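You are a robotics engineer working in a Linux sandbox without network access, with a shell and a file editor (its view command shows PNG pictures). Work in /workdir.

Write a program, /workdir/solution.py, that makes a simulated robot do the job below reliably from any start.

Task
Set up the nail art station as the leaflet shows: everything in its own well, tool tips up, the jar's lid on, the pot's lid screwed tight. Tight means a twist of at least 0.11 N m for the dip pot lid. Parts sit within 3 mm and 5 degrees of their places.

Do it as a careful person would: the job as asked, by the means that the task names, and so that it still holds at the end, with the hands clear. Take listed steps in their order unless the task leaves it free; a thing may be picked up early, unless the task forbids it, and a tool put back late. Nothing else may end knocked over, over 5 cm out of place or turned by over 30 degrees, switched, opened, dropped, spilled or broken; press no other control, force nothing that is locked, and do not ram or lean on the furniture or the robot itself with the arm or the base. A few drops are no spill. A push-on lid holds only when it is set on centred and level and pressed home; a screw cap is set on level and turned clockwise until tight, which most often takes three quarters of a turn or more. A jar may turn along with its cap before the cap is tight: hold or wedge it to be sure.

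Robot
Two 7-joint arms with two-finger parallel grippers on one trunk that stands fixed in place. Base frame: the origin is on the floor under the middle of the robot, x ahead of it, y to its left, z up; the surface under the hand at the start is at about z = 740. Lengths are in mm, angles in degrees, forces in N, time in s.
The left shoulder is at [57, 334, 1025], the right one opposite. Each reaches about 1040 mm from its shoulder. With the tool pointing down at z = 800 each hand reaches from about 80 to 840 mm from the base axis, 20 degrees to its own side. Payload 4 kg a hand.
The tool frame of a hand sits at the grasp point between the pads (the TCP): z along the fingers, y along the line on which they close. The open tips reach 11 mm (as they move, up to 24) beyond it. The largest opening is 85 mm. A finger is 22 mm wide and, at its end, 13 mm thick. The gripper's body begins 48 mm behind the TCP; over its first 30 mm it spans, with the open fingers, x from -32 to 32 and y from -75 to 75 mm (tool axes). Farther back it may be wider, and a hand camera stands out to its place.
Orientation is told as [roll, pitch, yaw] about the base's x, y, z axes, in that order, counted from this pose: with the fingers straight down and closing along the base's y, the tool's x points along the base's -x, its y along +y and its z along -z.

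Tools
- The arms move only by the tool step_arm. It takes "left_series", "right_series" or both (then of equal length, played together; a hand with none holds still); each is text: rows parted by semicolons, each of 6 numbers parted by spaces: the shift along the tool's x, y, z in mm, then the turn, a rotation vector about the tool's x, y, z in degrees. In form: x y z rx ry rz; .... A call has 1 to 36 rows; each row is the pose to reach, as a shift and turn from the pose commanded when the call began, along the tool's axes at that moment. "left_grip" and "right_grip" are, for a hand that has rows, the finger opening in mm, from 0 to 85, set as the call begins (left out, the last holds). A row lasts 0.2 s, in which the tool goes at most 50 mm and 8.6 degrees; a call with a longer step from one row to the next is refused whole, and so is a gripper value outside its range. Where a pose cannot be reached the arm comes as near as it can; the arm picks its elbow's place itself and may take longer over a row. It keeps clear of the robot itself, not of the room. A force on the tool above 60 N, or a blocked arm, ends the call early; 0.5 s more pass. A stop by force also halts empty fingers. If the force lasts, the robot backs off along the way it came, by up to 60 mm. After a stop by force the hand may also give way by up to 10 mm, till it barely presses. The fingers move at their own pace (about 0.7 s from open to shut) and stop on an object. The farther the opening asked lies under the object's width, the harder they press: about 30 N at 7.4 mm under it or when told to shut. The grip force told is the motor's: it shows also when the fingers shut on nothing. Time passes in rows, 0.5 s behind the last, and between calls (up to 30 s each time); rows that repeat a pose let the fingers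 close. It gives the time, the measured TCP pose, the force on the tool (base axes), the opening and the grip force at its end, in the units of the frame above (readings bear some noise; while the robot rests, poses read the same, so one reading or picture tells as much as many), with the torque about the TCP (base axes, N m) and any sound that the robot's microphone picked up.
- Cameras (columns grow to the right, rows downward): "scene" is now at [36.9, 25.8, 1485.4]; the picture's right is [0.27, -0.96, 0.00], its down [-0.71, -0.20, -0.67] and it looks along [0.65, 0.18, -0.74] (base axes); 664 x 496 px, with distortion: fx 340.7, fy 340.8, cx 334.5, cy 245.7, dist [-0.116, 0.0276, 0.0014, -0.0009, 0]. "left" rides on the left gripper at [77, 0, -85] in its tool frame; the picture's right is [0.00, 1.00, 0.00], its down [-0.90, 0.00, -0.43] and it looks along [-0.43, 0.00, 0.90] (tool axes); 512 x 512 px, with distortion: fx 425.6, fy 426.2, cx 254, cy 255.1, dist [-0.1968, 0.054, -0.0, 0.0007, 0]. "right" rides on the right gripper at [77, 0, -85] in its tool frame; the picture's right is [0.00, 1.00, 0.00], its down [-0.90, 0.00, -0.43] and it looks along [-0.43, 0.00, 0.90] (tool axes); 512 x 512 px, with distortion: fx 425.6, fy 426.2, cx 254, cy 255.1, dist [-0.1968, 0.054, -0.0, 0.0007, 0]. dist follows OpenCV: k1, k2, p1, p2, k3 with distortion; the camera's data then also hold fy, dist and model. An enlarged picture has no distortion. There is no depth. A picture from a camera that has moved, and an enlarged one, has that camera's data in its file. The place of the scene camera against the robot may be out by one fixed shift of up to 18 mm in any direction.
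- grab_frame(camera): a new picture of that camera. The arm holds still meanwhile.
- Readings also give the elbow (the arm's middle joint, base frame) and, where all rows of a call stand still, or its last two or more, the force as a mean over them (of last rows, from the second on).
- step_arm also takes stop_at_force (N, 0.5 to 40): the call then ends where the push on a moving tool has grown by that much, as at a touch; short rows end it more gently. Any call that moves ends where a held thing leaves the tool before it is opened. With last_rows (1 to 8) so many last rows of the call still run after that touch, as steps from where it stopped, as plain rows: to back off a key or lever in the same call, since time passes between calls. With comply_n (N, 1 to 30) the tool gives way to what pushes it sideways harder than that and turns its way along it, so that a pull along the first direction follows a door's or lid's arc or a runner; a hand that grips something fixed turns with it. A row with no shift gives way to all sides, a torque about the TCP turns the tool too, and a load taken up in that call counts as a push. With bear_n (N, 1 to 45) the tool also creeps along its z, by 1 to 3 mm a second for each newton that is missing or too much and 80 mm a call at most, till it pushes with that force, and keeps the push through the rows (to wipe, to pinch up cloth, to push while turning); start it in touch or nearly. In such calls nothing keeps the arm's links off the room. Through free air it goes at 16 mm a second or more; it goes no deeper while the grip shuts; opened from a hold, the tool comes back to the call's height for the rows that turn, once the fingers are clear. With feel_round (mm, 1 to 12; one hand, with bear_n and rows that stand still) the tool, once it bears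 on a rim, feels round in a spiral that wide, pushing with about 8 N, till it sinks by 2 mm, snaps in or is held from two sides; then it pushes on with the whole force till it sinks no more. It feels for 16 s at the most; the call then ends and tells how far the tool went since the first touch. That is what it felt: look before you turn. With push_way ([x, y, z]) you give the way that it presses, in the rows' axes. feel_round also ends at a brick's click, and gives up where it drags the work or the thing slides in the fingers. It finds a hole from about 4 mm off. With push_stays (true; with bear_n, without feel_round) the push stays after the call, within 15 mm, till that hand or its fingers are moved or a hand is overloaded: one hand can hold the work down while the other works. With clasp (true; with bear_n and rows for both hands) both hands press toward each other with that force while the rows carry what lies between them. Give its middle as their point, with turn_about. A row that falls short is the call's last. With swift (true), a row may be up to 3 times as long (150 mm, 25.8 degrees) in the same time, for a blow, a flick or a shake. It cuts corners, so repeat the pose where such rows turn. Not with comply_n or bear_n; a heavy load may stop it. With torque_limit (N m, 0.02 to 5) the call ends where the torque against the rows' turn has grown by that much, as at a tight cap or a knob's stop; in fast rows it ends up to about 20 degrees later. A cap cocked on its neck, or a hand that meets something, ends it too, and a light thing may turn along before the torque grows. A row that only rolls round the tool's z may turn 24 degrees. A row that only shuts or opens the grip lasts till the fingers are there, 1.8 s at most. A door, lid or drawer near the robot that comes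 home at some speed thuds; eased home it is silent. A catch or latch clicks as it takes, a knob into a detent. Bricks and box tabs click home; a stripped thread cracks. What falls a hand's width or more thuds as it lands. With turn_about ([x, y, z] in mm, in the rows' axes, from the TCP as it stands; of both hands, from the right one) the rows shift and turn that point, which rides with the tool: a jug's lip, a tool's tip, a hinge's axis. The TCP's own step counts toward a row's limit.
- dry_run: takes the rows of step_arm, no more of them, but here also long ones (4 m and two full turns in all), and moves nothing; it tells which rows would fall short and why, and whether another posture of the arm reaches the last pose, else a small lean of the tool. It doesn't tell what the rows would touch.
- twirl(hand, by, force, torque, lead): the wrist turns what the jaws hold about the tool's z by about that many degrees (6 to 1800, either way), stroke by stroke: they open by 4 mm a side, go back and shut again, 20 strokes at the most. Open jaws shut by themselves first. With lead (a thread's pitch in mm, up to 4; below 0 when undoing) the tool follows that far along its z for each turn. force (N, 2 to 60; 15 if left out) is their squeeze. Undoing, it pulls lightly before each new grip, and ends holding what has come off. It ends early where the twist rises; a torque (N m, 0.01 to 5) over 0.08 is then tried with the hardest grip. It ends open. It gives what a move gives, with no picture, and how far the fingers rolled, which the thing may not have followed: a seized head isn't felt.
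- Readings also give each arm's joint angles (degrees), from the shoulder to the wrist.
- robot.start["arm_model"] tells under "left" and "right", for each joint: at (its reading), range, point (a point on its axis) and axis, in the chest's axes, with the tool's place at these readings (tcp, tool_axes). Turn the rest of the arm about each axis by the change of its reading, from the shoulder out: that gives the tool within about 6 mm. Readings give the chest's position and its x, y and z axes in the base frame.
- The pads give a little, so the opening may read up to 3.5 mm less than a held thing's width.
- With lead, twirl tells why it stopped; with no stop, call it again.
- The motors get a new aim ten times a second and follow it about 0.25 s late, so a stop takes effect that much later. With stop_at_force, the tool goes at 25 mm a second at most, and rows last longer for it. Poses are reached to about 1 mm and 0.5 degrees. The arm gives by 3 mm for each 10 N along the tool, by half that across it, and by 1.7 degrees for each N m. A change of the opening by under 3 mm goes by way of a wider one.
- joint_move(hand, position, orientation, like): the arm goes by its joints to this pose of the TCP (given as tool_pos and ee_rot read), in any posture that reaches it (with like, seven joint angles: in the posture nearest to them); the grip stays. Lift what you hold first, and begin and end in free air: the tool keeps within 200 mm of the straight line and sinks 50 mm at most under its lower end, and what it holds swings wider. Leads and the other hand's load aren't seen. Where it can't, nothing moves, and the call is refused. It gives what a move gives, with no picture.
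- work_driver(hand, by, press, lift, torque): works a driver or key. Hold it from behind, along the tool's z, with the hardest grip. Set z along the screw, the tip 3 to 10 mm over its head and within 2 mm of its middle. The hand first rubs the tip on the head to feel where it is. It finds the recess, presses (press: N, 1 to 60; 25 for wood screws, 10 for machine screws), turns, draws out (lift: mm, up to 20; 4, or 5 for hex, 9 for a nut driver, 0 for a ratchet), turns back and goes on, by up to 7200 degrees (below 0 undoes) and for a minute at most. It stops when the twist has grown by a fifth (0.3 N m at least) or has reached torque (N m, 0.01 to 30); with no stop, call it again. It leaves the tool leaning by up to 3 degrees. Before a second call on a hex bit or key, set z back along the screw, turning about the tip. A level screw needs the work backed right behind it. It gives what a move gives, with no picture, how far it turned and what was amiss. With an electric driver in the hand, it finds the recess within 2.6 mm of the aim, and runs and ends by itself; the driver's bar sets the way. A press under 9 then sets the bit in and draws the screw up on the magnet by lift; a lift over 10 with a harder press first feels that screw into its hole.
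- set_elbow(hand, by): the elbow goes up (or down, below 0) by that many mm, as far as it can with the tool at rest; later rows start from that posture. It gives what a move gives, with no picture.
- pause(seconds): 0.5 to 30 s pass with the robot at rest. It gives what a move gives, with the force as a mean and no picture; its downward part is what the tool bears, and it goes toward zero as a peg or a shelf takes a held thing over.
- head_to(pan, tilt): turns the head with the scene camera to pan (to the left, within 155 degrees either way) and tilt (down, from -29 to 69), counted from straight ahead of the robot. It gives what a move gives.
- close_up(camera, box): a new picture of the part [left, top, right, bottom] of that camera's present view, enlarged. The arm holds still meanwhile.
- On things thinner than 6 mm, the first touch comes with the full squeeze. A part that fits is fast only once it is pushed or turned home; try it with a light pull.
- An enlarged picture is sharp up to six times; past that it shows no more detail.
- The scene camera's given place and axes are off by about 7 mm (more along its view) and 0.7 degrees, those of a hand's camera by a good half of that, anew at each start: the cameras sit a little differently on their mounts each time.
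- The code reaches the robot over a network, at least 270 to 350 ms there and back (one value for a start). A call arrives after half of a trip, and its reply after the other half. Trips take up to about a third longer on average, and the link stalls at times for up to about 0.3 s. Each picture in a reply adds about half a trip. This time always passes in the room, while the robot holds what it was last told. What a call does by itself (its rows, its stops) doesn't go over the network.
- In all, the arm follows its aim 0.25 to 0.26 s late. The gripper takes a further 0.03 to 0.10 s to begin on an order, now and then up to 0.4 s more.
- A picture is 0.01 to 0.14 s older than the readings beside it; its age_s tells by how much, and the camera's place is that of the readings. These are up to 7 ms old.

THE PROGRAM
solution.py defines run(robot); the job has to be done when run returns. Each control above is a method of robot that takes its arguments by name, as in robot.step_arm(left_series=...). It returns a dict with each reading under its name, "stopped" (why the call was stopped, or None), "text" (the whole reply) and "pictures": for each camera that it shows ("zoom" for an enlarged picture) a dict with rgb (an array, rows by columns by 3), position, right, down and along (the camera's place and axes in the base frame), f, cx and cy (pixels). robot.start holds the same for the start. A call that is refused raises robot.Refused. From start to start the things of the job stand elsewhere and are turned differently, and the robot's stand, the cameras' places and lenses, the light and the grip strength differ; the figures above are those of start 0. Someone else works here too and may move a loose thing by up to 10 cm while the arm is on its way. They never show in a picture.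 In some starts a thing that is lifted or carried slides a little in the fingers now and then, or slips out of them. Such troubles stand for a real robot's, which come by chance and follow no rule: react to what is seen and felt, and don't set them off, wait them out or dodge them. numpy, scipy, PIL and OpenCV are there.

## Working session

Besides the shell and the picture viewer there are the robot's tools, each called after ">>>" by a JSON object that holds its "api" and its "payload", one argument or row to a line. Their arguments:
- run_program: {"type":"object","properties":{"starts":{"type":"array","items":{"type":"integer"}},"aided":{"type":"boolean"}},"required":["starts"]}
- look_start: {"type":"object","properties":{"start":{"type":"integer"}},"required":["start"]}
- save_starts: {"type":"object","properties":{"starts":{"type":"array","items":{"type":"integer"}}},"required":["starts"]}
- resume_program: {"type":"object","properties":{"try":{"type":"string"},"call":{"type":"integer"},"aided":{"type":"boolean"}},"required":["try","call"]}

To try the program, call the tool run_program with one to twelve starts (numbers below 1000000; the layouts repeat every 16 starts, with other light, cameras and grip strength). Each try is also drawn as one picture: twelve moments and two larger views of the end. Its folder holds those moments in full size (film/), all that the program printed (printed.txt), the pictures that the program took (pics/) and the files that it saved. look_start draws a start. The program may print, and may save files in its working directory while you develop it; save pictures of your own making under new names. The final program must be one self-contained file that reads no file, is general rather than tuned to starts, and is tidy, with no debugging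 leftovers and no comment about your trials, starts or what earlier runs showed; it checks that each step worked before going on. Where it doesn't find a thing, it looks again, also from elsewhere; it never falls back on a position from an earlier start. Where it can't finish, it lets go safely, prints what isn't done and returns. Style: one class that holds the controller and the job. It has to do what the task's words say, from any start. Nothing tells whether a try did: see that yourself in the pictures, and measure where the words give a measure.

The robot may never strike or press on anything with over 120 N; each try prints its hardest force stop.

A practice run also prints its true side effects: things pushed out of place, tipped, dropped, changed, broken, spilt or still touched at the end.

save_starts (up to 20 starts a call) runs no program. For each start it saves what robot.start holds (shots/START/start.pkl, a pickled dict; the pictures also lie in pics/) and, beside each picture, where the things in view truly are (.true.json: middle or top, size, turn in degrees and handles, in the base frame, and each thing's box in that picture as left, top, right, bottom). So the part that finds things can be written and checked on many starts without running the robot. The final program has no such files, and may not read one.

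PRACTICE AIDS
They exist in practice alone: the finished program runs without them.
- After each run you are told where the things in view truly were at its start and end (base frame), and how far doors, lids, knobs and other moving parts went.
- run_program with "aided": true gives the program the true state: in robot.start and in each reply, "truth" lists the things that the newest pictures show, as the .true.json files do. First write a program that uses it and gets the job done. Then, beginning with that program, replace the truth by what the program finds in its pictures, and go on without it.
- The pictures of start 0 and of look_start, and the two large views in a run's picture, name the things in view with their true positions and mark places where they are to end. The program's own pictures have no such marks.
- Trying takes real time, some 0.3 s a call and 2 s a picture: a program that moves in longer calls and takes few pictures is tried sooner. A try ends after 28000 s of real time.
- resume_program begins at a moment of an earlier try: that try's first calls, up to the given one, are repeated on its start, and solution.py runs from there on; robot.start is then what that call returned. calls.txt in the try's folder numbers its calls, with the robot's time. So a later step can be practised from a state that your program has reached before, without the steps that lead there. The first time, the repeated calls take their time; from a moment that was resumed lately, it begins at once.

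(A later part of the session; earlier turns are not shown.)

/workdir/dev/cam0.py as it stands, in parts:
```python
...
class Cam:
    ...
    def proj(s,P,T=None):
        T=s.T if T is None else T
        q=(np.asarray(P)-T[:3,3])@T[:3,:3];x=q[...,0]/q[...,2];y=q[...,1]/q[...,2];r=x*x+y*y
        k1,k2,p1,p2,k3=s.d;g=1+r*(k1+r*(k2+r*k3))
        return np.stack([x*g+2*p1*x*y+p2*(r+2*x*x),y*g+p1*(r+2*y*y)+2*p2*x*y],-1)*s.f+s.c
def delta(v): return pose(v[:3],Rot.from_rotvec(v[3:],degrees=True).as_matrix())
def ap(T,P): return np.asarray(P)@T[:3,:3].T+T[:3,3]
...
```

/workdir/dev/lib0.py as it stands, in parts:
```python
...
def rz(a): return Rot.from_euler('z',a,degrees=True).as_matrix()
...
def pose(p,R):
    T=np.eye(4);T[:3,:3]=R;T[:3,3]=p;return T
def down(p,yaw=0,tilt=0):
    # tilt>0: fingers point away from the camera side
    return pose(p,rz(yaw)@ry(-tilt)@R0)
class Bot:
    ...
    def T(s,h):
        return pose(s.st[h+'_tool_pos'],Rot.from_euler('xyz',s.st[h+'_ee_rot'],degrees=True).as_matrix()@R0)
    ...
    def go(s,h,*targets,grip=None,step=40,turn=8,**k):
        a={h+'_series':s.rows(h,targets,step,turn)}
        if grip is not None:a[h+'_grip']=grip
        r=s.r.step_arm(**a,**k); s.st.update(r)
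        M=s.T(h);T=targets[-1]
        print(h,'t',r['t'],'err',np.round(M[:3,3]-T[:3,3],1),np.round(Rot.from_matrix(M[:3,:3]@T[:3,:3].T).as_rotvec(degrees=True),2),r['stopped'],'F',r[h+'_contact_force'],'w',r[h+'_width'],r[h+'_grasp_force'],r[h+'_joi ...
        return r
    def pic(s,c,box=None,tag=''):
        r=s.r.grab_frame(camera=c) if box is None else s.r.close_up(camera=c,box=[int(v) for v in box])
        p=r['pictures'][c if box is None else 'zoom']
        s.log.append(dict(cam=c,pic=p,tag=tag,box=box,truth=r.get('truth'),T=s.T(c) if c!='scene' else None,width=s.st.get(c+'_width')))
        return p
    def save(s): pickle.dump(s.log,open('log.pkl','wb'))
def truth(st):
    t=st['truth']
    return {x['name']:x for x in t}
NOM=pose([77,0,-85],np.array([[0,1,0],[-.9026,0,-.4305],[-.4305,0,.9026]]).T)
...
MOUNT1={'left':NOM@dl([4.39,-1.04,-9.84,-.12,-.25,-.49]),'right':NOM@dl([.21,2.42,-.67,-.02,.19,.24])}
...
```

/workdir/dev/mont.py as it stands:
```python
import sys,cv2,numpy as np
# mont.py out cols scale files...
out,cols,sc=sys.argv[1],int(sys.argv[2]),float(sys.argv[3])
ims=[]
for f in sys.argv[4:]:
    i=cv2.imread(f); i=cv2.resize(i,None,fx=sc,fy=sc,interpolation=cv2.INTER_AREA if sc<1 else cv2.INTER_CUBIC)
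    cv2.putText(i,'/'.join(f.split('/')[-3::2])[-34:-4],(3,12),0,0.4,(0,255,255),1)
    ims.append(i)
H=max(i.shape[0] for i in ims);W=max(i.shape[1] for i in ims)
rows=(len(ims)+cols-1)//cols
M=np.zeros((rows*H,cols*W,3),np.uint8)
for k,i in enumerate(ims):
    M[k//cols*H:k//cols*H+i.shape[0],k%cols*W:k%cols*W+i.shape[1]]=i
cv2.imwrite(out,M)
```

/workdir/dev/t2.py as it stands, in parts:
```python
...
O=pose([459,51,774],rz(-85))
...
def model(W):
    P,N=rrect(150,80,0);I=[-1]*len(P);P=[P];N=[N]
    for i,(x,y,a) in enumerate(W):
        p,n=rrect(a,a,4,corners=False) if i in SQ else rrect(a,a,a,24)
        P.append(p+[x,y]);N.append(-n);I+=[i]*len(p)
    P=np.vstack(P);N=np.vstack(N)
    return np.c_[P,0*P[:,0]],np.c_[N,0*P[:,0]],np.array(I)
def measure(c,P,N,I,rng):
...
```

View /workdir/dev/a.png

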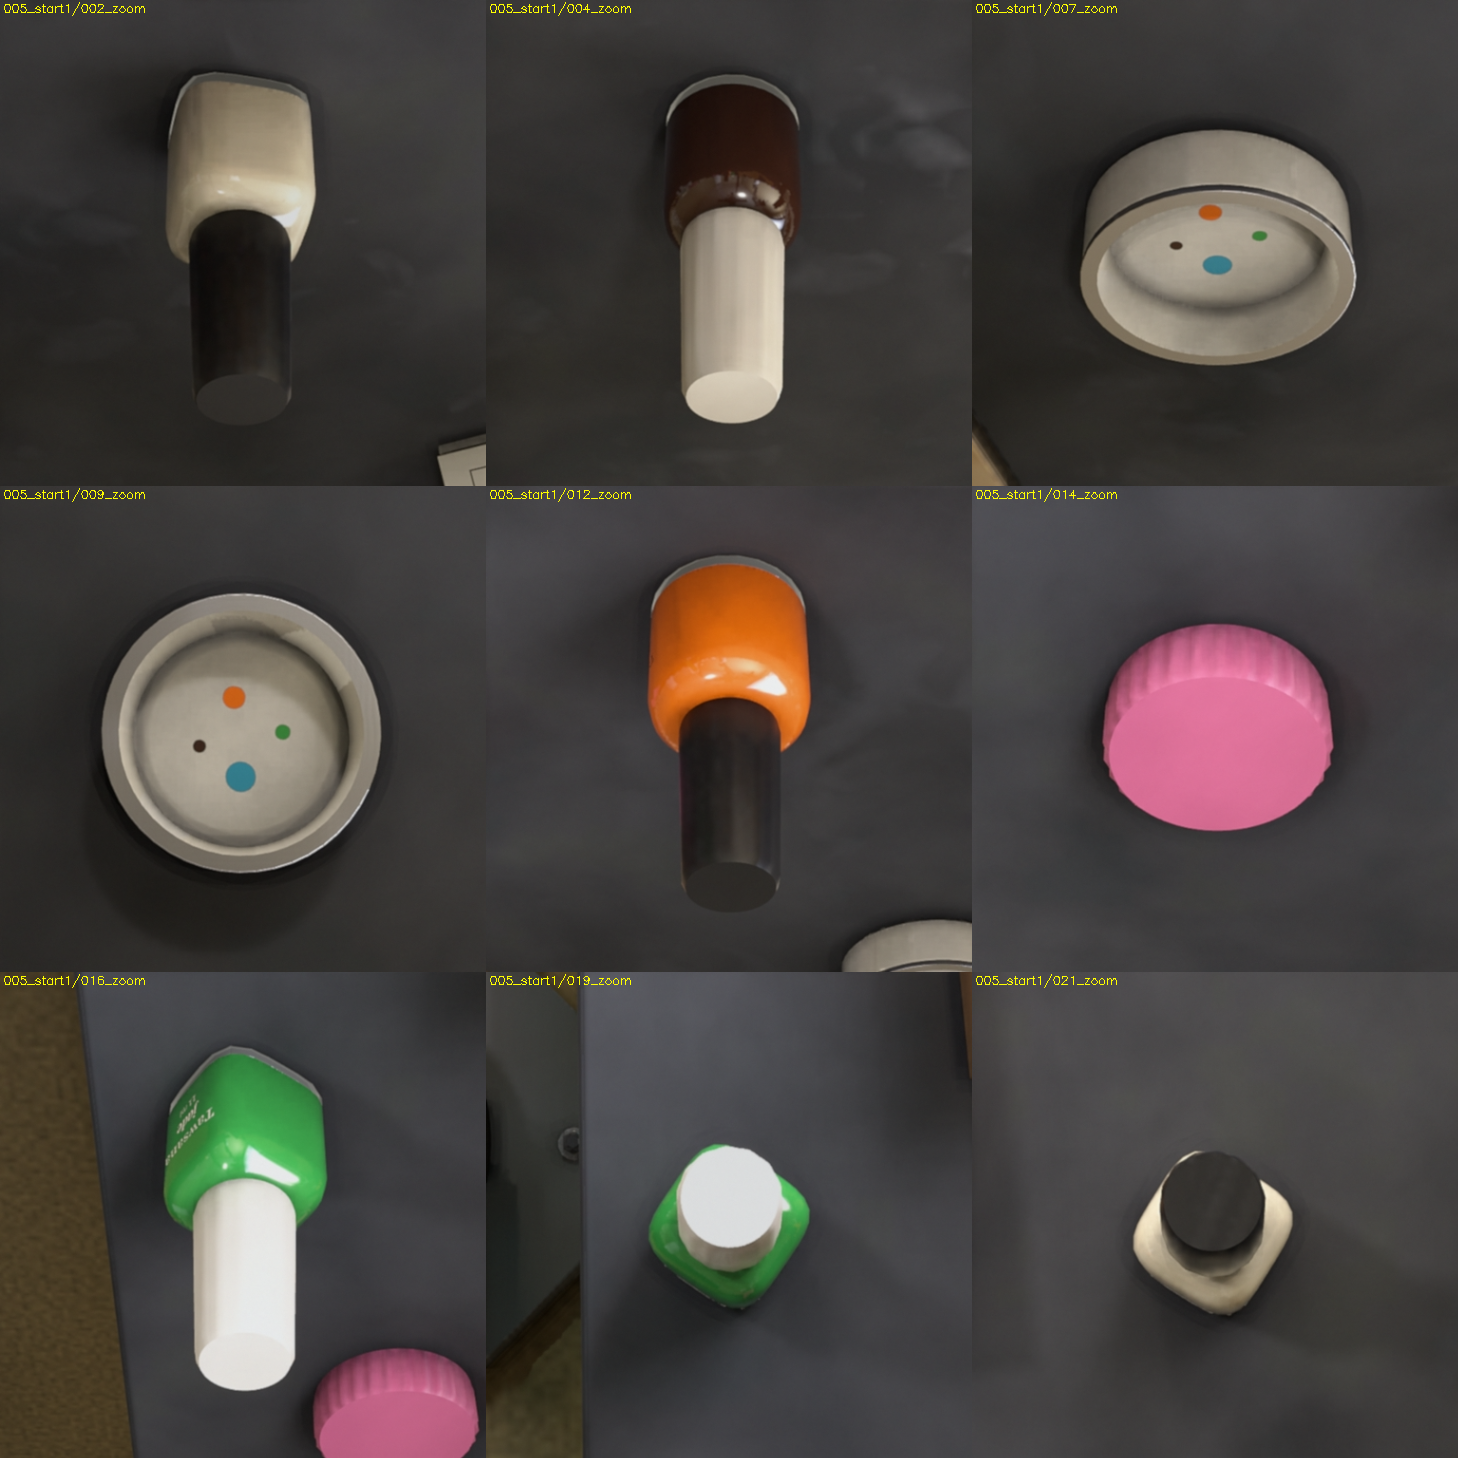

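View /workdir/dev/b.png

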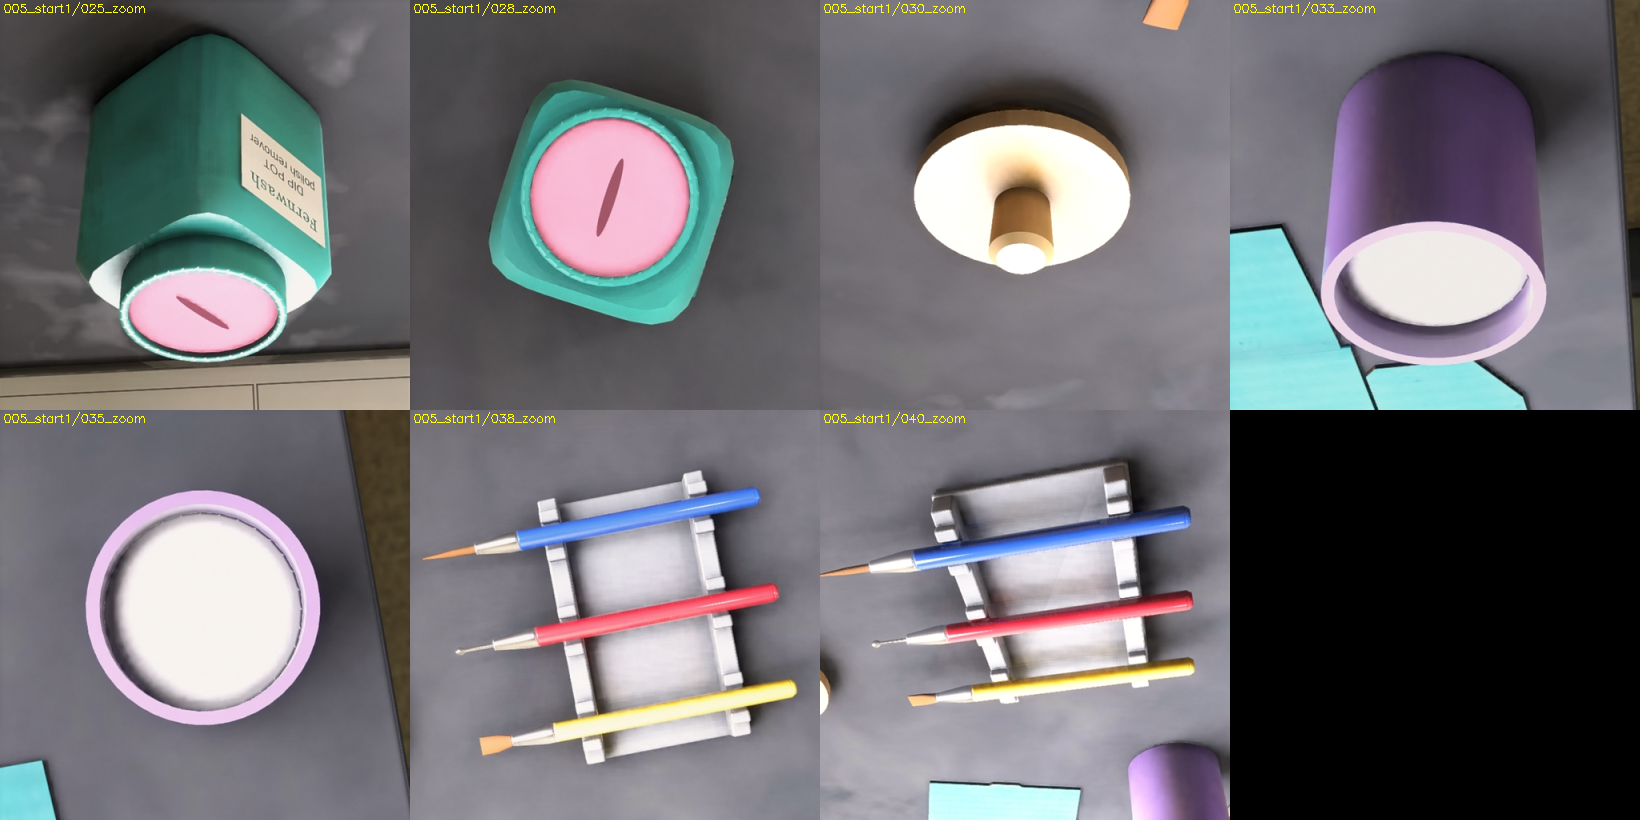

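```bash
cd /workdir/dev; cat > t4.py <<'E'
from cam0 import *
from lib0 import MOUNT1,NOM
exec(open('t2.py').read().split("obs=[]")[0])
L=[e for e in pickle.load(open('/workdir/runs/005_start1/log.pkl','rb')) if e['tag'].startswith('step')]
W=np.array([[-110.07,40.39,26.23],[-32.34,40.38,27.23],[39.48,45.24,4.9],[79.43,45.18,4.85],[119.42,45.14,4.78],[-118.03,-41.45,18.72],[-64.38,-41.44,16.34],[-12.5,-41.48,16.29],[39.54,-41.62,16.11],[107.23,-39.7,29.17]])
P,N,I=model(W);O=O@delta([-.63,-.36,0,0,0,.26])
cmd=np.zeros(3)
for j,e in enumerate(L):
    c=Cam(e['pic']); c.T=e['T']@MOUNT1['left']
    for rng in (8,4,3,2):
        m,n,ok=measure(c,P,N,I,rng)
        f=lambda v:((c.proj(ap(O,P[ok]),c.T@delta(v))-m[ok])*n[ok]).sum(1)
        r=least_squares(f,np.zeros(6),loss='cauchy',f_scale=rng/8);c.T=c.T@delta(r.x)
    Tv=c.T@np.linalg.inv(MOUNT1['left']);Tc=c.T0@np.linalg.inv(NOM)
    # the point 200 ahead of the camera, as each source has it
    X=np.linalg.inv(Tv)@np.r_[O[:3,3],1]
    if j==0:T0,V0,C0=e['T'],Tv,Tc
    else: cmd=cmd+np.array(e['tag'].split()[1:],float)
    g=lambda A,B:(np.linalg.inv(A)@B@X)[:3]-X[:3]-cmd
    gr=lambda A,B:Rot.from_matrix((np.linalg.inv(A)@B)[:3,:3]).as_rotvec(degrees=True)
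    print('%-14s'%e['tag'],'vis',g(V0,Tv),gr(V0,Tv),'read',g(T0,e['T']),gr(T0,e['T']),'cam',g(C0,Tc),gr(C0,Tc))
E
python3 t4.py
```

```text
step           vis [ 0. -0.  0.] [ 0. -0.  0.] read [-0.  0.  0.] [-0.  0.  0.] cam [ 0. -0.  0.] [-0.  0. -0.]
step 3 0 0     vis [-1.05 -0.35  0.  ] [-0.07  0.   -0.  ] read [-1.2 -0.6 -0.4] [-0.  0.  0.] cam [-1.33 -0.45 -0.01] [ 0.01 -0.01  0.  ]
step 3 0 0     vis [-0.5  -0.08  0.83] [-0.05 -0.01 -0.01] read [-0.88 -0.3   0.71] [-0.  -0.1 -0. ] cam [-0.48 -0.16  0.98] [-0.01 -0.02  0.01]
step 10 0 0    vis [-0.09 -0.73  1.78] [-0.04  0.01 -0.01] read [-0.38 -1.1   1.51] [-0.  -0.1 -0. ] cam [ 0.06 -1.01  1.8 ] [-0.   -0.01  0.01]
step 30 0 0    vis [ 0.61 -0.51  1.46] [-0.12 -0.04 -0.04] read [ 0.24 -0.83  1.24] [ 0.  -0.2 -0.1] cam [ 0.73 -0.34  1.42] [-0.02 -0.02  0.  ]
step 0 3 0     vis [-0.74 -0.72  2.55] [-0.06 -0.01 -0.01] read [-0.6  -0.7   2.28] [-0.  0.  0.] cam [-0.51 -0.64  2.46] [ 0.01 -0.    0.01]
step 0 10 0    vis [-0.78 -0.62  2.15] [-0.12  0.03 -0.04] read [-0.8 -0.9  1.6] [-0.  0.  0.] cam [-0.59 -0.71  2.09] [0.02 0.   0.02]
step 0 30 0    vis [ 0.57 -2.18  1.22] [ 0.09  0.07 -0.04] read [-0.   -2.48  1.08] [0.1 0.  0. ] cam [ 0.44 -2.17  1.41] [ 0.15 -0.02  0.04]
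step 0 0 3     vis [-0.35 -2.19  0.96] [ 0.07  0.11 -0.03] read [-0.81 -2.08  0.98] [0.1 0.  0. ] cam [-0.52 -2.16  1.04] [ 0.15 -0.01  0.04]
step 0 0 10    vis [ 0.52 -2.66  1.03] [ 0.07  0.11 -0.04] read [ 0.18 -2.78  0.68] [0.1 0.  0. ] cam [ 0.43 -2.54  1.32] [ 0.14 -0.02  0.04]
step 0 0 30    vis [ 0.13 -3.39  0.22] [ 0.03 -0.   -0.05] read [-0.08 -3.48  0.11] [ 0.1 -0.1 -0. ] cam [ 0.09 -3.32  0.42] [ 0.15 -0.02  0.02]
step -46 0 0   vis [-1.63 -2.86 -0.79] [ 0.06  0.3  -0.1 ] read [-2.16 -2.79 -0.81] [ 0.2  0.2 -0. ] cam [-1.86 -2.59  0.02] [0.18 0.04 0.03]
step 0 -43 0   vis [-1.58 -1.52  1.41] [0.06 0.   0.  ] read [-1.68 -1.58  1.19] [-0.  0.  0.] cam [-1.43 -1.35  1.66] [ 0.13 -0.03  0.01]
step 0 0 -43   vis [ 0.42 -0.74 -0.79] [0.21 0.02 0.04] read [ 0.3  -0.73 -1.2 ] [0.3 0.  0.1] cam [ 0.31 -0.79 -0.9 ] [0.19 0.   0.05]
```

```bash
cd /workdir; cat > solution.py <<'E'
import sys; sys.path.insert(0,'/workdir/dev')
from lib0 import *
np.set_printoptions(precision=1,suppress=True)
def run(robot):
    b=Bot(robot);h='left'
    T=down([459,51,900],90); b.go(h,T)
    T0=b.T(h);cmd=np.zeros(3)
    def mv(rows,tag='',**k):
        nonlocal cmd
        rows=np.array(rows,float).reshape(-1,3)
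        r=robot.step_arm(left_series=';'.join('%.2f %.2f %.2f 0 0 0'%tuple(x) for x in rows),**k);b.st.update(r)
        cmd=cmd+rows[-1];p=(np.linalg.inv(T0)@b.T(h))[:3,3]
        print(tag,r['t'],cmd,p-cmd);return p
    for i in range(5): mv([0,0,0],'zero')
    for i in range(2):
        r=robot.pause(seconds=3);b.st.update(r);print('pause',(np.linalg.inv(T0)@b.T(h))[:3,3])
    for i in range(4): mv([0,0,10],'dn');mv([0,0,-10],'up')
    for i in range(8): mv([0,0,1],'z1')
    for i in range(8): mv([0.3,0,0],'x.3')
    for i in range(3): mv([[0,0,k] for k in range(1,11)],'slowdn');mv([[0,0,-k] for k in range(1,11)],'slowup')
    for i in range(3): mv([0,0,10],'fdn',stop_at_force=10);mv([0,0,-10],'fup',stop_at_force=10)
    for goal in ([10,0,0],[0,20,20],[30,30,-20]):
        p=(np.linalg.inv(T0)@b.T(h))[:3,3]
        for i in range(6):
            p=mv(goal-p,'servo');print('     err',p-goal)
E
```

```text
(no output)
```

>>> {"api": "run_program", "payload": {
  "starts": [1]
}}

```text
start 1: the program crashed; ended at 79 s after 57 calls; force stops 0; side effects: none; picture: runs/006_start1/film.png
truly, at the start (base frame, mm): desk organiser middle [459.0, 51.0, 757.0], turned -85.0 degrees; amber polish bottle middle [448.0, -176.0, 778.0], turned -53.0 degrees; ivory polish bottle middle [623.0, -73.0, 778.0], turned 147.0 degrees; jade polish bottle middle [334.0, -141.0, 778.0], turned -125.0 degrees; cocoa polish bottle middle [631.0, -165.0, 778.0], turned 76.0 degrees; mixing saucer middle [582.0, -281.0, 749.0], turned 25.0 degrees; dip pot middle [626.0, 231.0, 772.0], turned 42.0 degrees; wipes jar middle [347.0, 449.0, 769.0], turned -177.0 degrees; wipes jar lid middle [559.0, 383.0, 755.0], turned 81.0 degrees; marbling tool middle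 [442.0, 321.0, 758.0], turned -74.0 degrees; striping brush middle [456.0, 283.0, 758.0], turned -74.0 degrees; flat brush middle [429.0, 359.0, 758.0], turned -74.0 degrees; dip pot lid middle [378.0, -253.0, 747.0], turned 118.0 degrees; brush rest middle [430.0, 318.0, 749.0], turned -74.0 degrees; teal mailer right inner wall middle [443.0, 505.0, 741.0], turned to -0.0 degrees (shut 90.0, open 0.0); station leaflet middle [847.0, 157.0, 873.0], turned -84.0 degrees
truly, at the end (base frame, mm): desk organiser middle [459.0, 51.0, 757.0], turned -85.0 degrees; amber polish bottle middle [448.0, -176.0, 778.0], turned -53.0 degrees; ivory polish bottle middle [623.0, -73.0, 778.0], turned 147.0 degrees; jade polish bottle middle [334.0, -141.0, 778.0], turned -125.0 degrees; cocoa polish bottle middle [631.0, -165.0, 778.0], turned 76.0 degrees; mixing saucer middle [582.0, -281.0, 749.0], turned 25.0 degrees; dip pot middle [626.0, 231.0, 772.0], turned 42.0 degrees; wipes jar middle [347.0, 449.0, 769.0], turned -177.0 degrees; wipes jar lid middle [559.0, 383.0, 755.0], turned 81.0 degrees; marbling tool middle [442.0, 321.0, 758.0], turned -74.0 degrees; striping brush middle [456.0, 283.0, 758.0], turned -74.0 degrees; flat brush middle [429.0, 359.0, 758.0], turned -74.0 degrees; dip pot lid middle [378.0, -253.0, 747.0], turned 118.0 degrees; brush rest middle [430.0, 318.0, 749.0], turned -74.0 degrees; station leaflet middle [847.0, 157.0, 873.0], turned -84.0 degrees
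truly, parts that move: teal mailer right inner wall turns from 90 (shut) to 0 (open) degrees: -0 at the start, -0 to -0 on the way, -0 at the end
. 5.] [1.6 0.8 0.4]
z1 30.7 [0. 0. 6.] [0.4 0.3 0.5]
z1 31.8 [0. 0. 7.] [0.4 0.5 0.7]
z1 32.8 [0. 0. 8.] [1.6 0.1 1.7]
x.3 33.9 [0.3 0.  8. ] [1.2 0.1 1.7]
x.3 34.9 [0.6 0.  8. ] [0.9 0.1 1.7]
x.3 35.9 [0.9 0.  8. ] [0.6 0.1 1.7]
x.3 37.0 [1.2 0.  8. ] [ 1.2 -0.   1.6]
x.3 38.0 [1.5 0.  8. ] [ 1.  -0.   0.3]
x.3 39.1 [1.8 0.  8. ] [ 1.5 -1.5  0.6]
x.3 40.1 [2.1 0.  8. ] [ 1.1 -1.4  0.6]
x.3 41.2 [2.4 0.  8. ] [ 0.8 -1.4  0.6]
slowdn 44.0 [ 2.4  0.  18. ] [ 0.4 -0.7  1.4]
slowup 46.9 [2.4 0.  8. ] [-1.  -0.  -0.8]
slowdn 49.7 [ 2.4  0.  18. ] [ 0.3 -0.3  0.3]
slowup 52.6 [2.4 0.  8. ] [-0.3 -0.1  1.1]
slowdn 55.4 [ 2.4  0.  18. ] [ 1.3 -0.5  1. ]
slowup 58.3 [2.4 0.  8. ] [ 1.6 -1.4  0.8]
fdn 59.5 [ 2.4  0.  18. ] [ 1.  -0.7  0.7]
fup 60.8 [2.4 0.  8. ] [1.2 0.3 0.1]
fdn 62.0 [ 2.4  0.  18. ] [ 1.6  0.1 -0.5]
fup 63.2 [2.4 0.  8. ] [ 1.7 -0.  -0. ]
fdn 64.5 [ 2.4  0.  18. ] [1.7 0.  0.6]
fup 65.8 [2.4 0.  8. ] [ 1.8 -0.3 -0.2]
servo 66.8 [8.2 0.3 0.2] [ 0.3 -0.2  1.1]
     err [-1.5  0.1  1.3]
servo 67.8 [ 9.7  0.2 -1.1] [ 0.7 -0.3  1.3]
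     err [ 0.4 -0.1  0.3]
servo 68.9 [ 9.3  0.3 -1.3] [0.3 0.7 0.6]
     err [-0.4  0.9 -0.7]
servo 70.0 [ 9.7 -0.7 -0.6] [ 0.9 -0.1  1.1]
     err [ 0.6 -0.8  0.6]
servo 71.0 [ 9.1  0.1 -1.1] [1.  0.2 0.7]
     err [ 0.1  0.3 -0.4]
servo 72.0 [ 9.  -0.2 -0.7] [1.1 0.6 0.4]
     err [ 0.1  0.3 -0.3]
servo 73.1 [-1.1 19.4 19.6] [ 2.2  1.2 -0.2]
     err [ 1.1  0.6 -0.6]
servo 74.1 [-2.2 18.8 20.2] [1.9 0.3 0.3]
     err [-0.3 -0.9  0.5]
servo 75.2 [-1.9 19.7 19.7] [1.9 0.6 1. ]
     err [0.  0.3 0.7]
servo 76.2 [-1.9 19.4 19. ] [2.1 0.9 0.3]
     err [ 0.2  0.3 -0.7]
servo 77.3 [-2.1 19.1 19.7] [1.8 0.1 1. ]
     err [-0.3 -0.8  0.7]
servo 78.3 [-1.8 19.9 19. ] [1.7 0.8 0.6]
     err [-0.1  0.7 -0.4]
Traceback (most recent call last):
  File "solution.py", line 25, in run
    p=mv(goal-p,'servo');print('     err',p-goal)
  File "solution.py", line 11, in mv
    r=robot.step_arm(left_series=';'.join('%.2f %.2f %.2f 0 0 0'%tuple(x) for x in rows),**k);b.st.update(r)
Refused: row 1 steps farther than a row can; nothing moved
```

```bash
cd /workdir; cat $(ls -d runs/*|tail -1)/printed.txt | head -52
```

```text
left t 3.1 err [-0.4  1.1  0.8] [0.2 0.3 0.2] None F [-0.1, 0.4, -0.2] w 85.1 0.0 [28.4, 32.7, -9.9, 90.5, 6.3, 57.6, 49.7] [170.0, -280.0]
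zero 4.2 [0. 0. 0.] [-0.1 -0.2  0.2]
zero 5.2 [0. 0. 0.] [-0.1 -0.2  0.1]
zero 6.3 [0. 0. 0.] [-0.1 -0.3  0.1]
zero 7.3 [0. 0. 0.] [-0.1 -0.2  0.1]
zero 8.4 [0. 0. 0.] [-0.1 -0.3  0.1]
pause [-0.1 -0.3  0.1]
pause [-0.1 -0.3  0.1]
dn 17.1 [ 0.  0. 10.] [ 0.2 -0.6  0.2]
up 18.1 [0. 0. 0.] [ 1.  -0.6  0.9]
dn 19.2 [ 0.  0. 10.] [ 0.  -0.3 -0.4]
up 20.2 [0. 0. 0.] [-0.2 -0.5 -0.3]
dn 21.3 [ 0.  0. 10.] [-0.2 -0.6 -0.5]
up 22.3 [0. 0. 0.] [-0.1 -1.2 -0.1]
dn 23.4 [ 0.  0. 10.] [-0.8 -1.   0.7]
up 24.4 [0. 0. 0.] [-0.5 -0.9  0.6]
z1 25.5 [0. 0. 1.] [-0.5 -0.7 -0.1]
z1 26.5 [0. 0. 2.] [0.2 0.1 0.5]
z1 27.6 [0. 0. 3.] [ 0.3 -0.1  1.5]
z1 28.6 [0. 0. 4.] [ 0.3 -0.2  0.3]
z1 29.6 [0. 0. 5.] [1.6 0.8 0.4]
z1 30.7 [0. 0. 6.] [0.4 0.3 0.5]
z1 31.8 [0. 0. 7.] [0.4 0.5 0.7]
z1 32.8 [0. 0. 8.] [1.6 0.1 1.7]
x.3 33.9 [0.3 0.  8. ] [1.2 0.1 1.7]
x.3 34.9 [0.6 0.  8. ] [0.9 0.1 1.7]
x.3 35.9 [0.9 0.  8. ] [0.6 0.1 1.7]
x.3 37.0 [1.2 0.  8. ] [ 1.2 -0.   1.6]
x.3 38.0 [1.5 0.  8. ] [ 1.  -0.   0.3]
x.3 39.1 [1.8 0.  8. ] [ 1.5 -1.5  0.6]
x.3 40.1 [2.1 0.  8. ] [ 1.1 -1.4  0.6]
x.3 41.2 [2.4 0.  8. ] [ 0.8 -1.4  0.6]
slowdn 44.0 [ 2.4  0.  18. ] [ 0.4 -0.7  1.4]
slowup 46.9 [2.4 0.  8. ] [-1.  -0.  -0.8]
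slowdn 49.7 [ 2.4  0.  18. ] [ 0.3 -0.3  0.3]
slowup 52.6 [2.4 0.  8. ] [-0.3 -0.1  1.1]
slowdn 55.4 [ 2.4  0.  18. ] [ 1.3 -0.5  1. ]
slowup 58.3 [2.4 0.  8. ] [ 1.6 -1.4  0.8]
fdn 59.5 [ 2.4  0.  18. ] [ 1.  -0.7  0.7]
fup 60.8 [2.4 0.  8. ] [1.2 0.3 0.1]
fdn 62.0 [ 2.4  0.  18. ] [ 1.6  0.1 -0.5]
fup 63.2 [2.4 0.  8. ] [ 1.7 -0.  -0. ]
fdn 64.5 [ 2.4  0.  18. ] [1.7 0.  0.6]
fup 65.8 [2.4 0.  8. ] [ 1.8 -0.3 -0.2]
servo 66.8 [8.2 0.3 0.2] [ 0.3 -0.2  1.1]
     err [-1.5  0.1  1.3]
servo 67.8 [ 9.7  0.2 -1.1] [ 0.7 -0.3  1.3]
     err [ 0.4 -0.1  0.3]
servo 68.9 [ 9.3  0.3 -1.3] [0.3 0.7 0.6]
     err [-0.4  0.9 -0.7]
servo 70.0 [ 9.7 -0.7 -0.6] [ 0.9 -0.1  1.1]
     err [ 0.6 -0.8  0.6]
```

```bash
cd /workdir
cat > solution.py <<'E'
import sys; sys.path.insert(0,'/workdir/dev')
from lib0 import *
def run(robot):
    b=Bot(robot); t=truth(robot.start)
    O=pose([458.6,51.6,774],rz(-84.75))
    W=lambda x,y,z:O[:3,:3]@[x,y,0]+[O[0,3],O[1,3],z]
    def z(h): return b.T(h)[2,3]
    def tru(h,n):
        b.pic(h,tag=n); x={a['name']:a for a in b.log[-1]['truth']}.get(n); print('TRUE',x and (x['centre'],x['yaw'],x['tilt']))
    def settle(h,T,**k):
        b.go(h,T,**k); b.go(h,T)
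    b.go('right',down([450,-400,1050],-60))
    h='left'
    for g in (0,20,50,85):
        b.go(h,down([350,230,780],90),grip=g); r=b.go(h,down([350,230,740],90),step=2,stop_at_force=4); print('touch',g,z(h),r['left_contact_force'])
    def place(n,p0,yaw0,hz,p1,yaw1,op,grip=0,f=8):
        b.go(h,down([*b.T(h)[:2,3],900],90),down([*p0[:2],900],yaw0),grip=op)
        settle(h,down([*p0[:2],740+hz],yaw0)); z0=z(h)
        b.go(h,b.T(h),grip=grip); b.go(h,down([*p0[:2],850+hz-20],yaw0)); tru(h,n)
        b.go(h,down([*p1[:2],850+hz-20],yaw1))
        settle(h,down([*p1[:2],p1[2]+hz+6],yaw1)); tru(h,n)
        r=b.go(h,down([*p1[:2],p1[2]+hz-36],yaw1),step=3,stop_at_force=f); print(n,'base at',z(h)-z0+740,r['text'][:0])
    def release(n,op):
        b.go(h,b.T(h),grip=op); T=b.T(h);T[2,3]=920;b.go(h,T); tru(h,n)
    place('wipes jar',t['wipes jar']['centre'],185,56,W(-32.3,40.4,774),95,80); release('wipes jar',70)
    place('dip pot',t['dip pot']['centre'],42,54,W(-110,40.4,774),95.25,80); release('dip pot',70)
    place('wipes jar lid',t['wipes jar lid']['centre'],90,36,W(-32.3,40.4,812),95,40,f=10)
    r=robot.step_arm(left_series='0 0 0 0 0 0;'*5+'0 0 0 0 0 0',bear_n=25);b.st.update(r);print(r['text'])
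    release('wipes jar lid',40)
    b.go(h,down([450,400,1050],60))
    h='right'
    b.go(h,down([378,-253,900],-90),grip=75); settle(h,down([378,-253,764],-90)); z0=z(h)
    b.go(h,b.T(h),grip=0); b.go(h,down([378,-253,900],-90));tru(h,'dip pot lid')
    p=W(-110,40.4,0); b.go(h,down([p[0],p[1],900],-30)); settle(h,down([p[0],p[1],850],-30));tru(h,'dip pot lid')
    b.go(h,down([p[0],p[1],815],-30),step=2,stop_at_force=5); print('lid base',z(h)-z0+740)
    for i in range(2):
        r=robot.step_arm(right_series=';'.join('0 0 0 0 0 %d'%(8*k) for k in range(1,17)),bear_n=6,torque_limit=0.2);b.st.update(r);print(r['text'])
        if r['stopped']: break
    tru(h,'dip pot lid')
    r=robot.twirl(hand=h,by=400,force=30,torque=0.2,lead=3);b.st.update(r);print(r['text'])
    release('dip pot',70);tru(h,'dip pot lid')
    b.save()
E
```

```text
(no output)
```

>>> {"api": "run_program", "payload": {
  "starts": [1],
  "aided": true
}}

```text
start 1: the program ran to its end; ended at 171 s after 72 calls; force stops 0; side effects: none; picture: runs/007_start1/film.png
truly, at the start (base frame, mm): desk organiser middle [459.0, 51.0, 757.0], turned -85.0 degrees; amber polish bottle middle [448.0, -176.0, 778.0], turned -53.0 degrees; ivory polish bottle middle [623.0, -73.0, 778.0], turned 147.0 degrees; jade polish bottle middle [334.0, -141.0, 778.0], turned -125.0 degrees; cocoa polish bottle middle [631.0, -165.0, 778.0], turned 76.0 degrees; mixing saucer middle [582.0, -281.0, 749.0], turned 25.0 degrees; dip pot middle [626.0, 231.0, 772.0], turned 42.0 degrees; wipes jar middle [347.0, 449.0, 769.0], turned -177.0 degrees; wipes jar lid middle [559.0, 383.0, 755.0], turned 81.0 degrees; marbling tool middle [442.0, 321.0, 758.0], turned -74.0 degrees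; striping brush middle [456.0, 283.0, 758.0], turned -74.0 degrees; flat brush middle [429.0, 359.0, 758.0], turned -74.0 degrees; dip pot lid middle [378.0, -253.0, 747.0], turned 118.0 degrees; brush rest middle [430.0, 318.0, 749.0], turned -74.0 degrees; teal mailer right inner wall middle [443.0, 505.0, 741.0], turned to -0.0 degrees (shut 90.0, open 0.0); station leaflet middle [847.0, 157.0, 873.0], turned -84.0 degrees
truly, at the end (base frame, mm): desk organiser middle [459.0, 51.0, 757.0], turned -85.0 degrees; amber polish bottle middle [448.0, -176.0, 778.0], turned -53.0 degrees; ivory polish bottle middle [623.0, -73.0, 778.0], turned 147.0 degrees; jade polish bottle middle [334.0, -141.0, 778.0], turned -125.0 degrees; cocoa polish bottle middle [631.0, -165.0, 778.0], turned 76.0 degrees; mixing saucer middle [582.0, -281.0, 749.0], turned 25.0 degrees; dip pot middle [489.0, 164.0, 784.0], turned 90.0 degrees; wipes jar middle [497.0, 87.0, 783.0], turned 92.0 degrees; wipes jar lid middle [497.0, 87.0, 820.0], turned 86.0 degrees; marbling tool middle [442.0, 321.0, 758.0], turned -74.0 degrees; striping brush middle [456.0, 283.0, 758.0], turned -74.0 degrees; flat brush middle [429.0, 359.0, 758.0], turned -74.0 degrees; dip pot lid middle [489.0, 164.0, 814.0], turned -20.0 degrees; brush rest middle [430.0, 318.0, 749.0], turned -74.0 degrees; teal mailer right inner wall middle [443.0, 505.0, 741.0], turned to -0.0 degrees (shut 90.0, open 0.0); teal mailer right wall top middle [443.0, 535.0, 741.0], turned to -0.0 degrees (shut 90.0, open 0.0)
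truly, parts that move: teal mailer right inner wall turns from 90 (shut) to 0 (open) degrees: -0 at the start, -0 to -0 on the way, -0 at the end; teal mailer right front ear turns from 90 (shut) to 0 (open) degrees: -0 at the start, -0 to -0 on the way, -0 at the end; teal mailer right wall top turns from 90 (shut) to 0 (open) degrees: -0 at the start, -0 to -0 on the way, -0 at the end
 [487.8, 164.2, 833.7]
right_ee_rot: [0.0, 0.3, -158.0]
right_contact_force: [-0.1, 0.4, 4.4]
right_moment: [0.01, 0.06, -0.02]
right_width: 47.2
right_grasp_force: 35.0
right_joint angles: [50.4, 57.7, 3.6, 51.9, -3.1, 70.1, -25.4]
right_elbow: [291.6, -57.5, 1248.7]
right joints allow a turn about the tool's z of: [170.0, -220.0]
chest position: [-0.2, -0.0, 1024.9]
chest axes: [[1.0, 0.0, 0.0001], [0.0, 1.0, 0.0], [-0.0001, 0.0, 1.0]]
head pan, tilt: [9.8, 48.7]
t: 126.4
left_tool_pos: [451.4, 400.8, 1049.8]
left_ee_rot: [0.0, 0.1, 59.8]
left_contact_force: [0.5, -1.0, -0.2]
left_moment: [0.01, 0.0, 0.01]
left_width: 40.3
left_grasp_force: 0.0
left_joint angles: [-21.1, 13.5, -13.6, 90.8, 3.2, 76.2, 127.3]
left_elbow: [146.4, 370.7, 1432.5]
right_tool_pos: [488.5, 164.9, 832.9]
right_ee_rot: [-0.3, -0.5, 73.8]
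right_contact_force: [1.9, 2.3, 3.8]
right_moment: [0.02, 0.02, 0.04]
right_width: 47.2
right_grasp_force: 34.7
right_joint angles: [60.0, 59.4, 29.3, 52.8, -26.2, 72.6, -142.1]
right_elbow: [246.1, -20.1, 1236.4]
right joints allow a turn about the tool's z of: [40.0, -350.0]
chest position: [-0.1, -0.0, 1024.9]
chest axes: [[1.0, 0.0, 0.0], [0.0, 1.0, 0.0], [0.0, 0.0, 1.0]]
head pan, tilt: [9.8, 48.7]
TRUE ([488.0, 164.0, 817.0], -78.0, 0)
t: 167.3
left_tool_pos: [451.4, 400.8, 1049.8]
left_ee_rot: [0.0, 0.1, 59.8]
left_contact_force: [1.0, -0.6, -0.7]
left_mean force: [0.1, 0.06, 0.18]
left_moment: [0.06, 0.01, -0.01]
left_width: 40.3
left_grasp_force: 0.1
left_joint angles: [-21.1, 13.5, -13.6, 90.8, 3.2, 76.2, 127.3]
left_elbow: [146.4, 370.7, 1432.5]
right_tool_pos: [489.2, 164.2, 831.4]
right_ee_rot: [-0.2, -0.6, -174.0]
right_contact_force: [-0.5, -0.1, -0.4]
right_mean force: [-0.21, -0.06, -0.09]
right_moment: [0.04, 0.01, -0.02]
right_width: 70.3
right_grasp_force: 0.1
right_joint angles: [49.9, 58.5, 3.3, 50.7, -3.6, 71.2, -41.0]
right_elbow: [294.9, -57.2, 1244.1]
chest position: [-0.1, -0.0, 1024.9]
chest axes: [[1.0, 0.0, 0.0], [0.0, 1.0, 0.0], [0.0, 0.0, 1.0]]
head pan, tilt: [9.8, 48.7]
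fingers rolled: 291.0
strokes: 4
stopped: the twist at the wrist rose to the torque asked for
right t 168.3 err [ 0.   0.  -0.1] [0. 0. 0.] None F [-0.4, 0.3, -0.8] w 70.3 0.1 [49.9, 58.5, 3.3, 50.7, -3.5, 71.2, -41.0] [150.0, -240.0]
right t 169.8 err [ 0.1 -0.7 -1. ] [0. 0. 0.] None F [0.2, 0.7, -1.2] w 70.3 0.0 [49.7, 54.7, 3.4, 42.5, -3.3, 83.2, -41.3] [150.0, -230.0]
TRUE ([489.0, 164.0, 784.0], 90.0, 0)
TRUE ([489.0, 164.0, 814.0], -20.0, 0)
```

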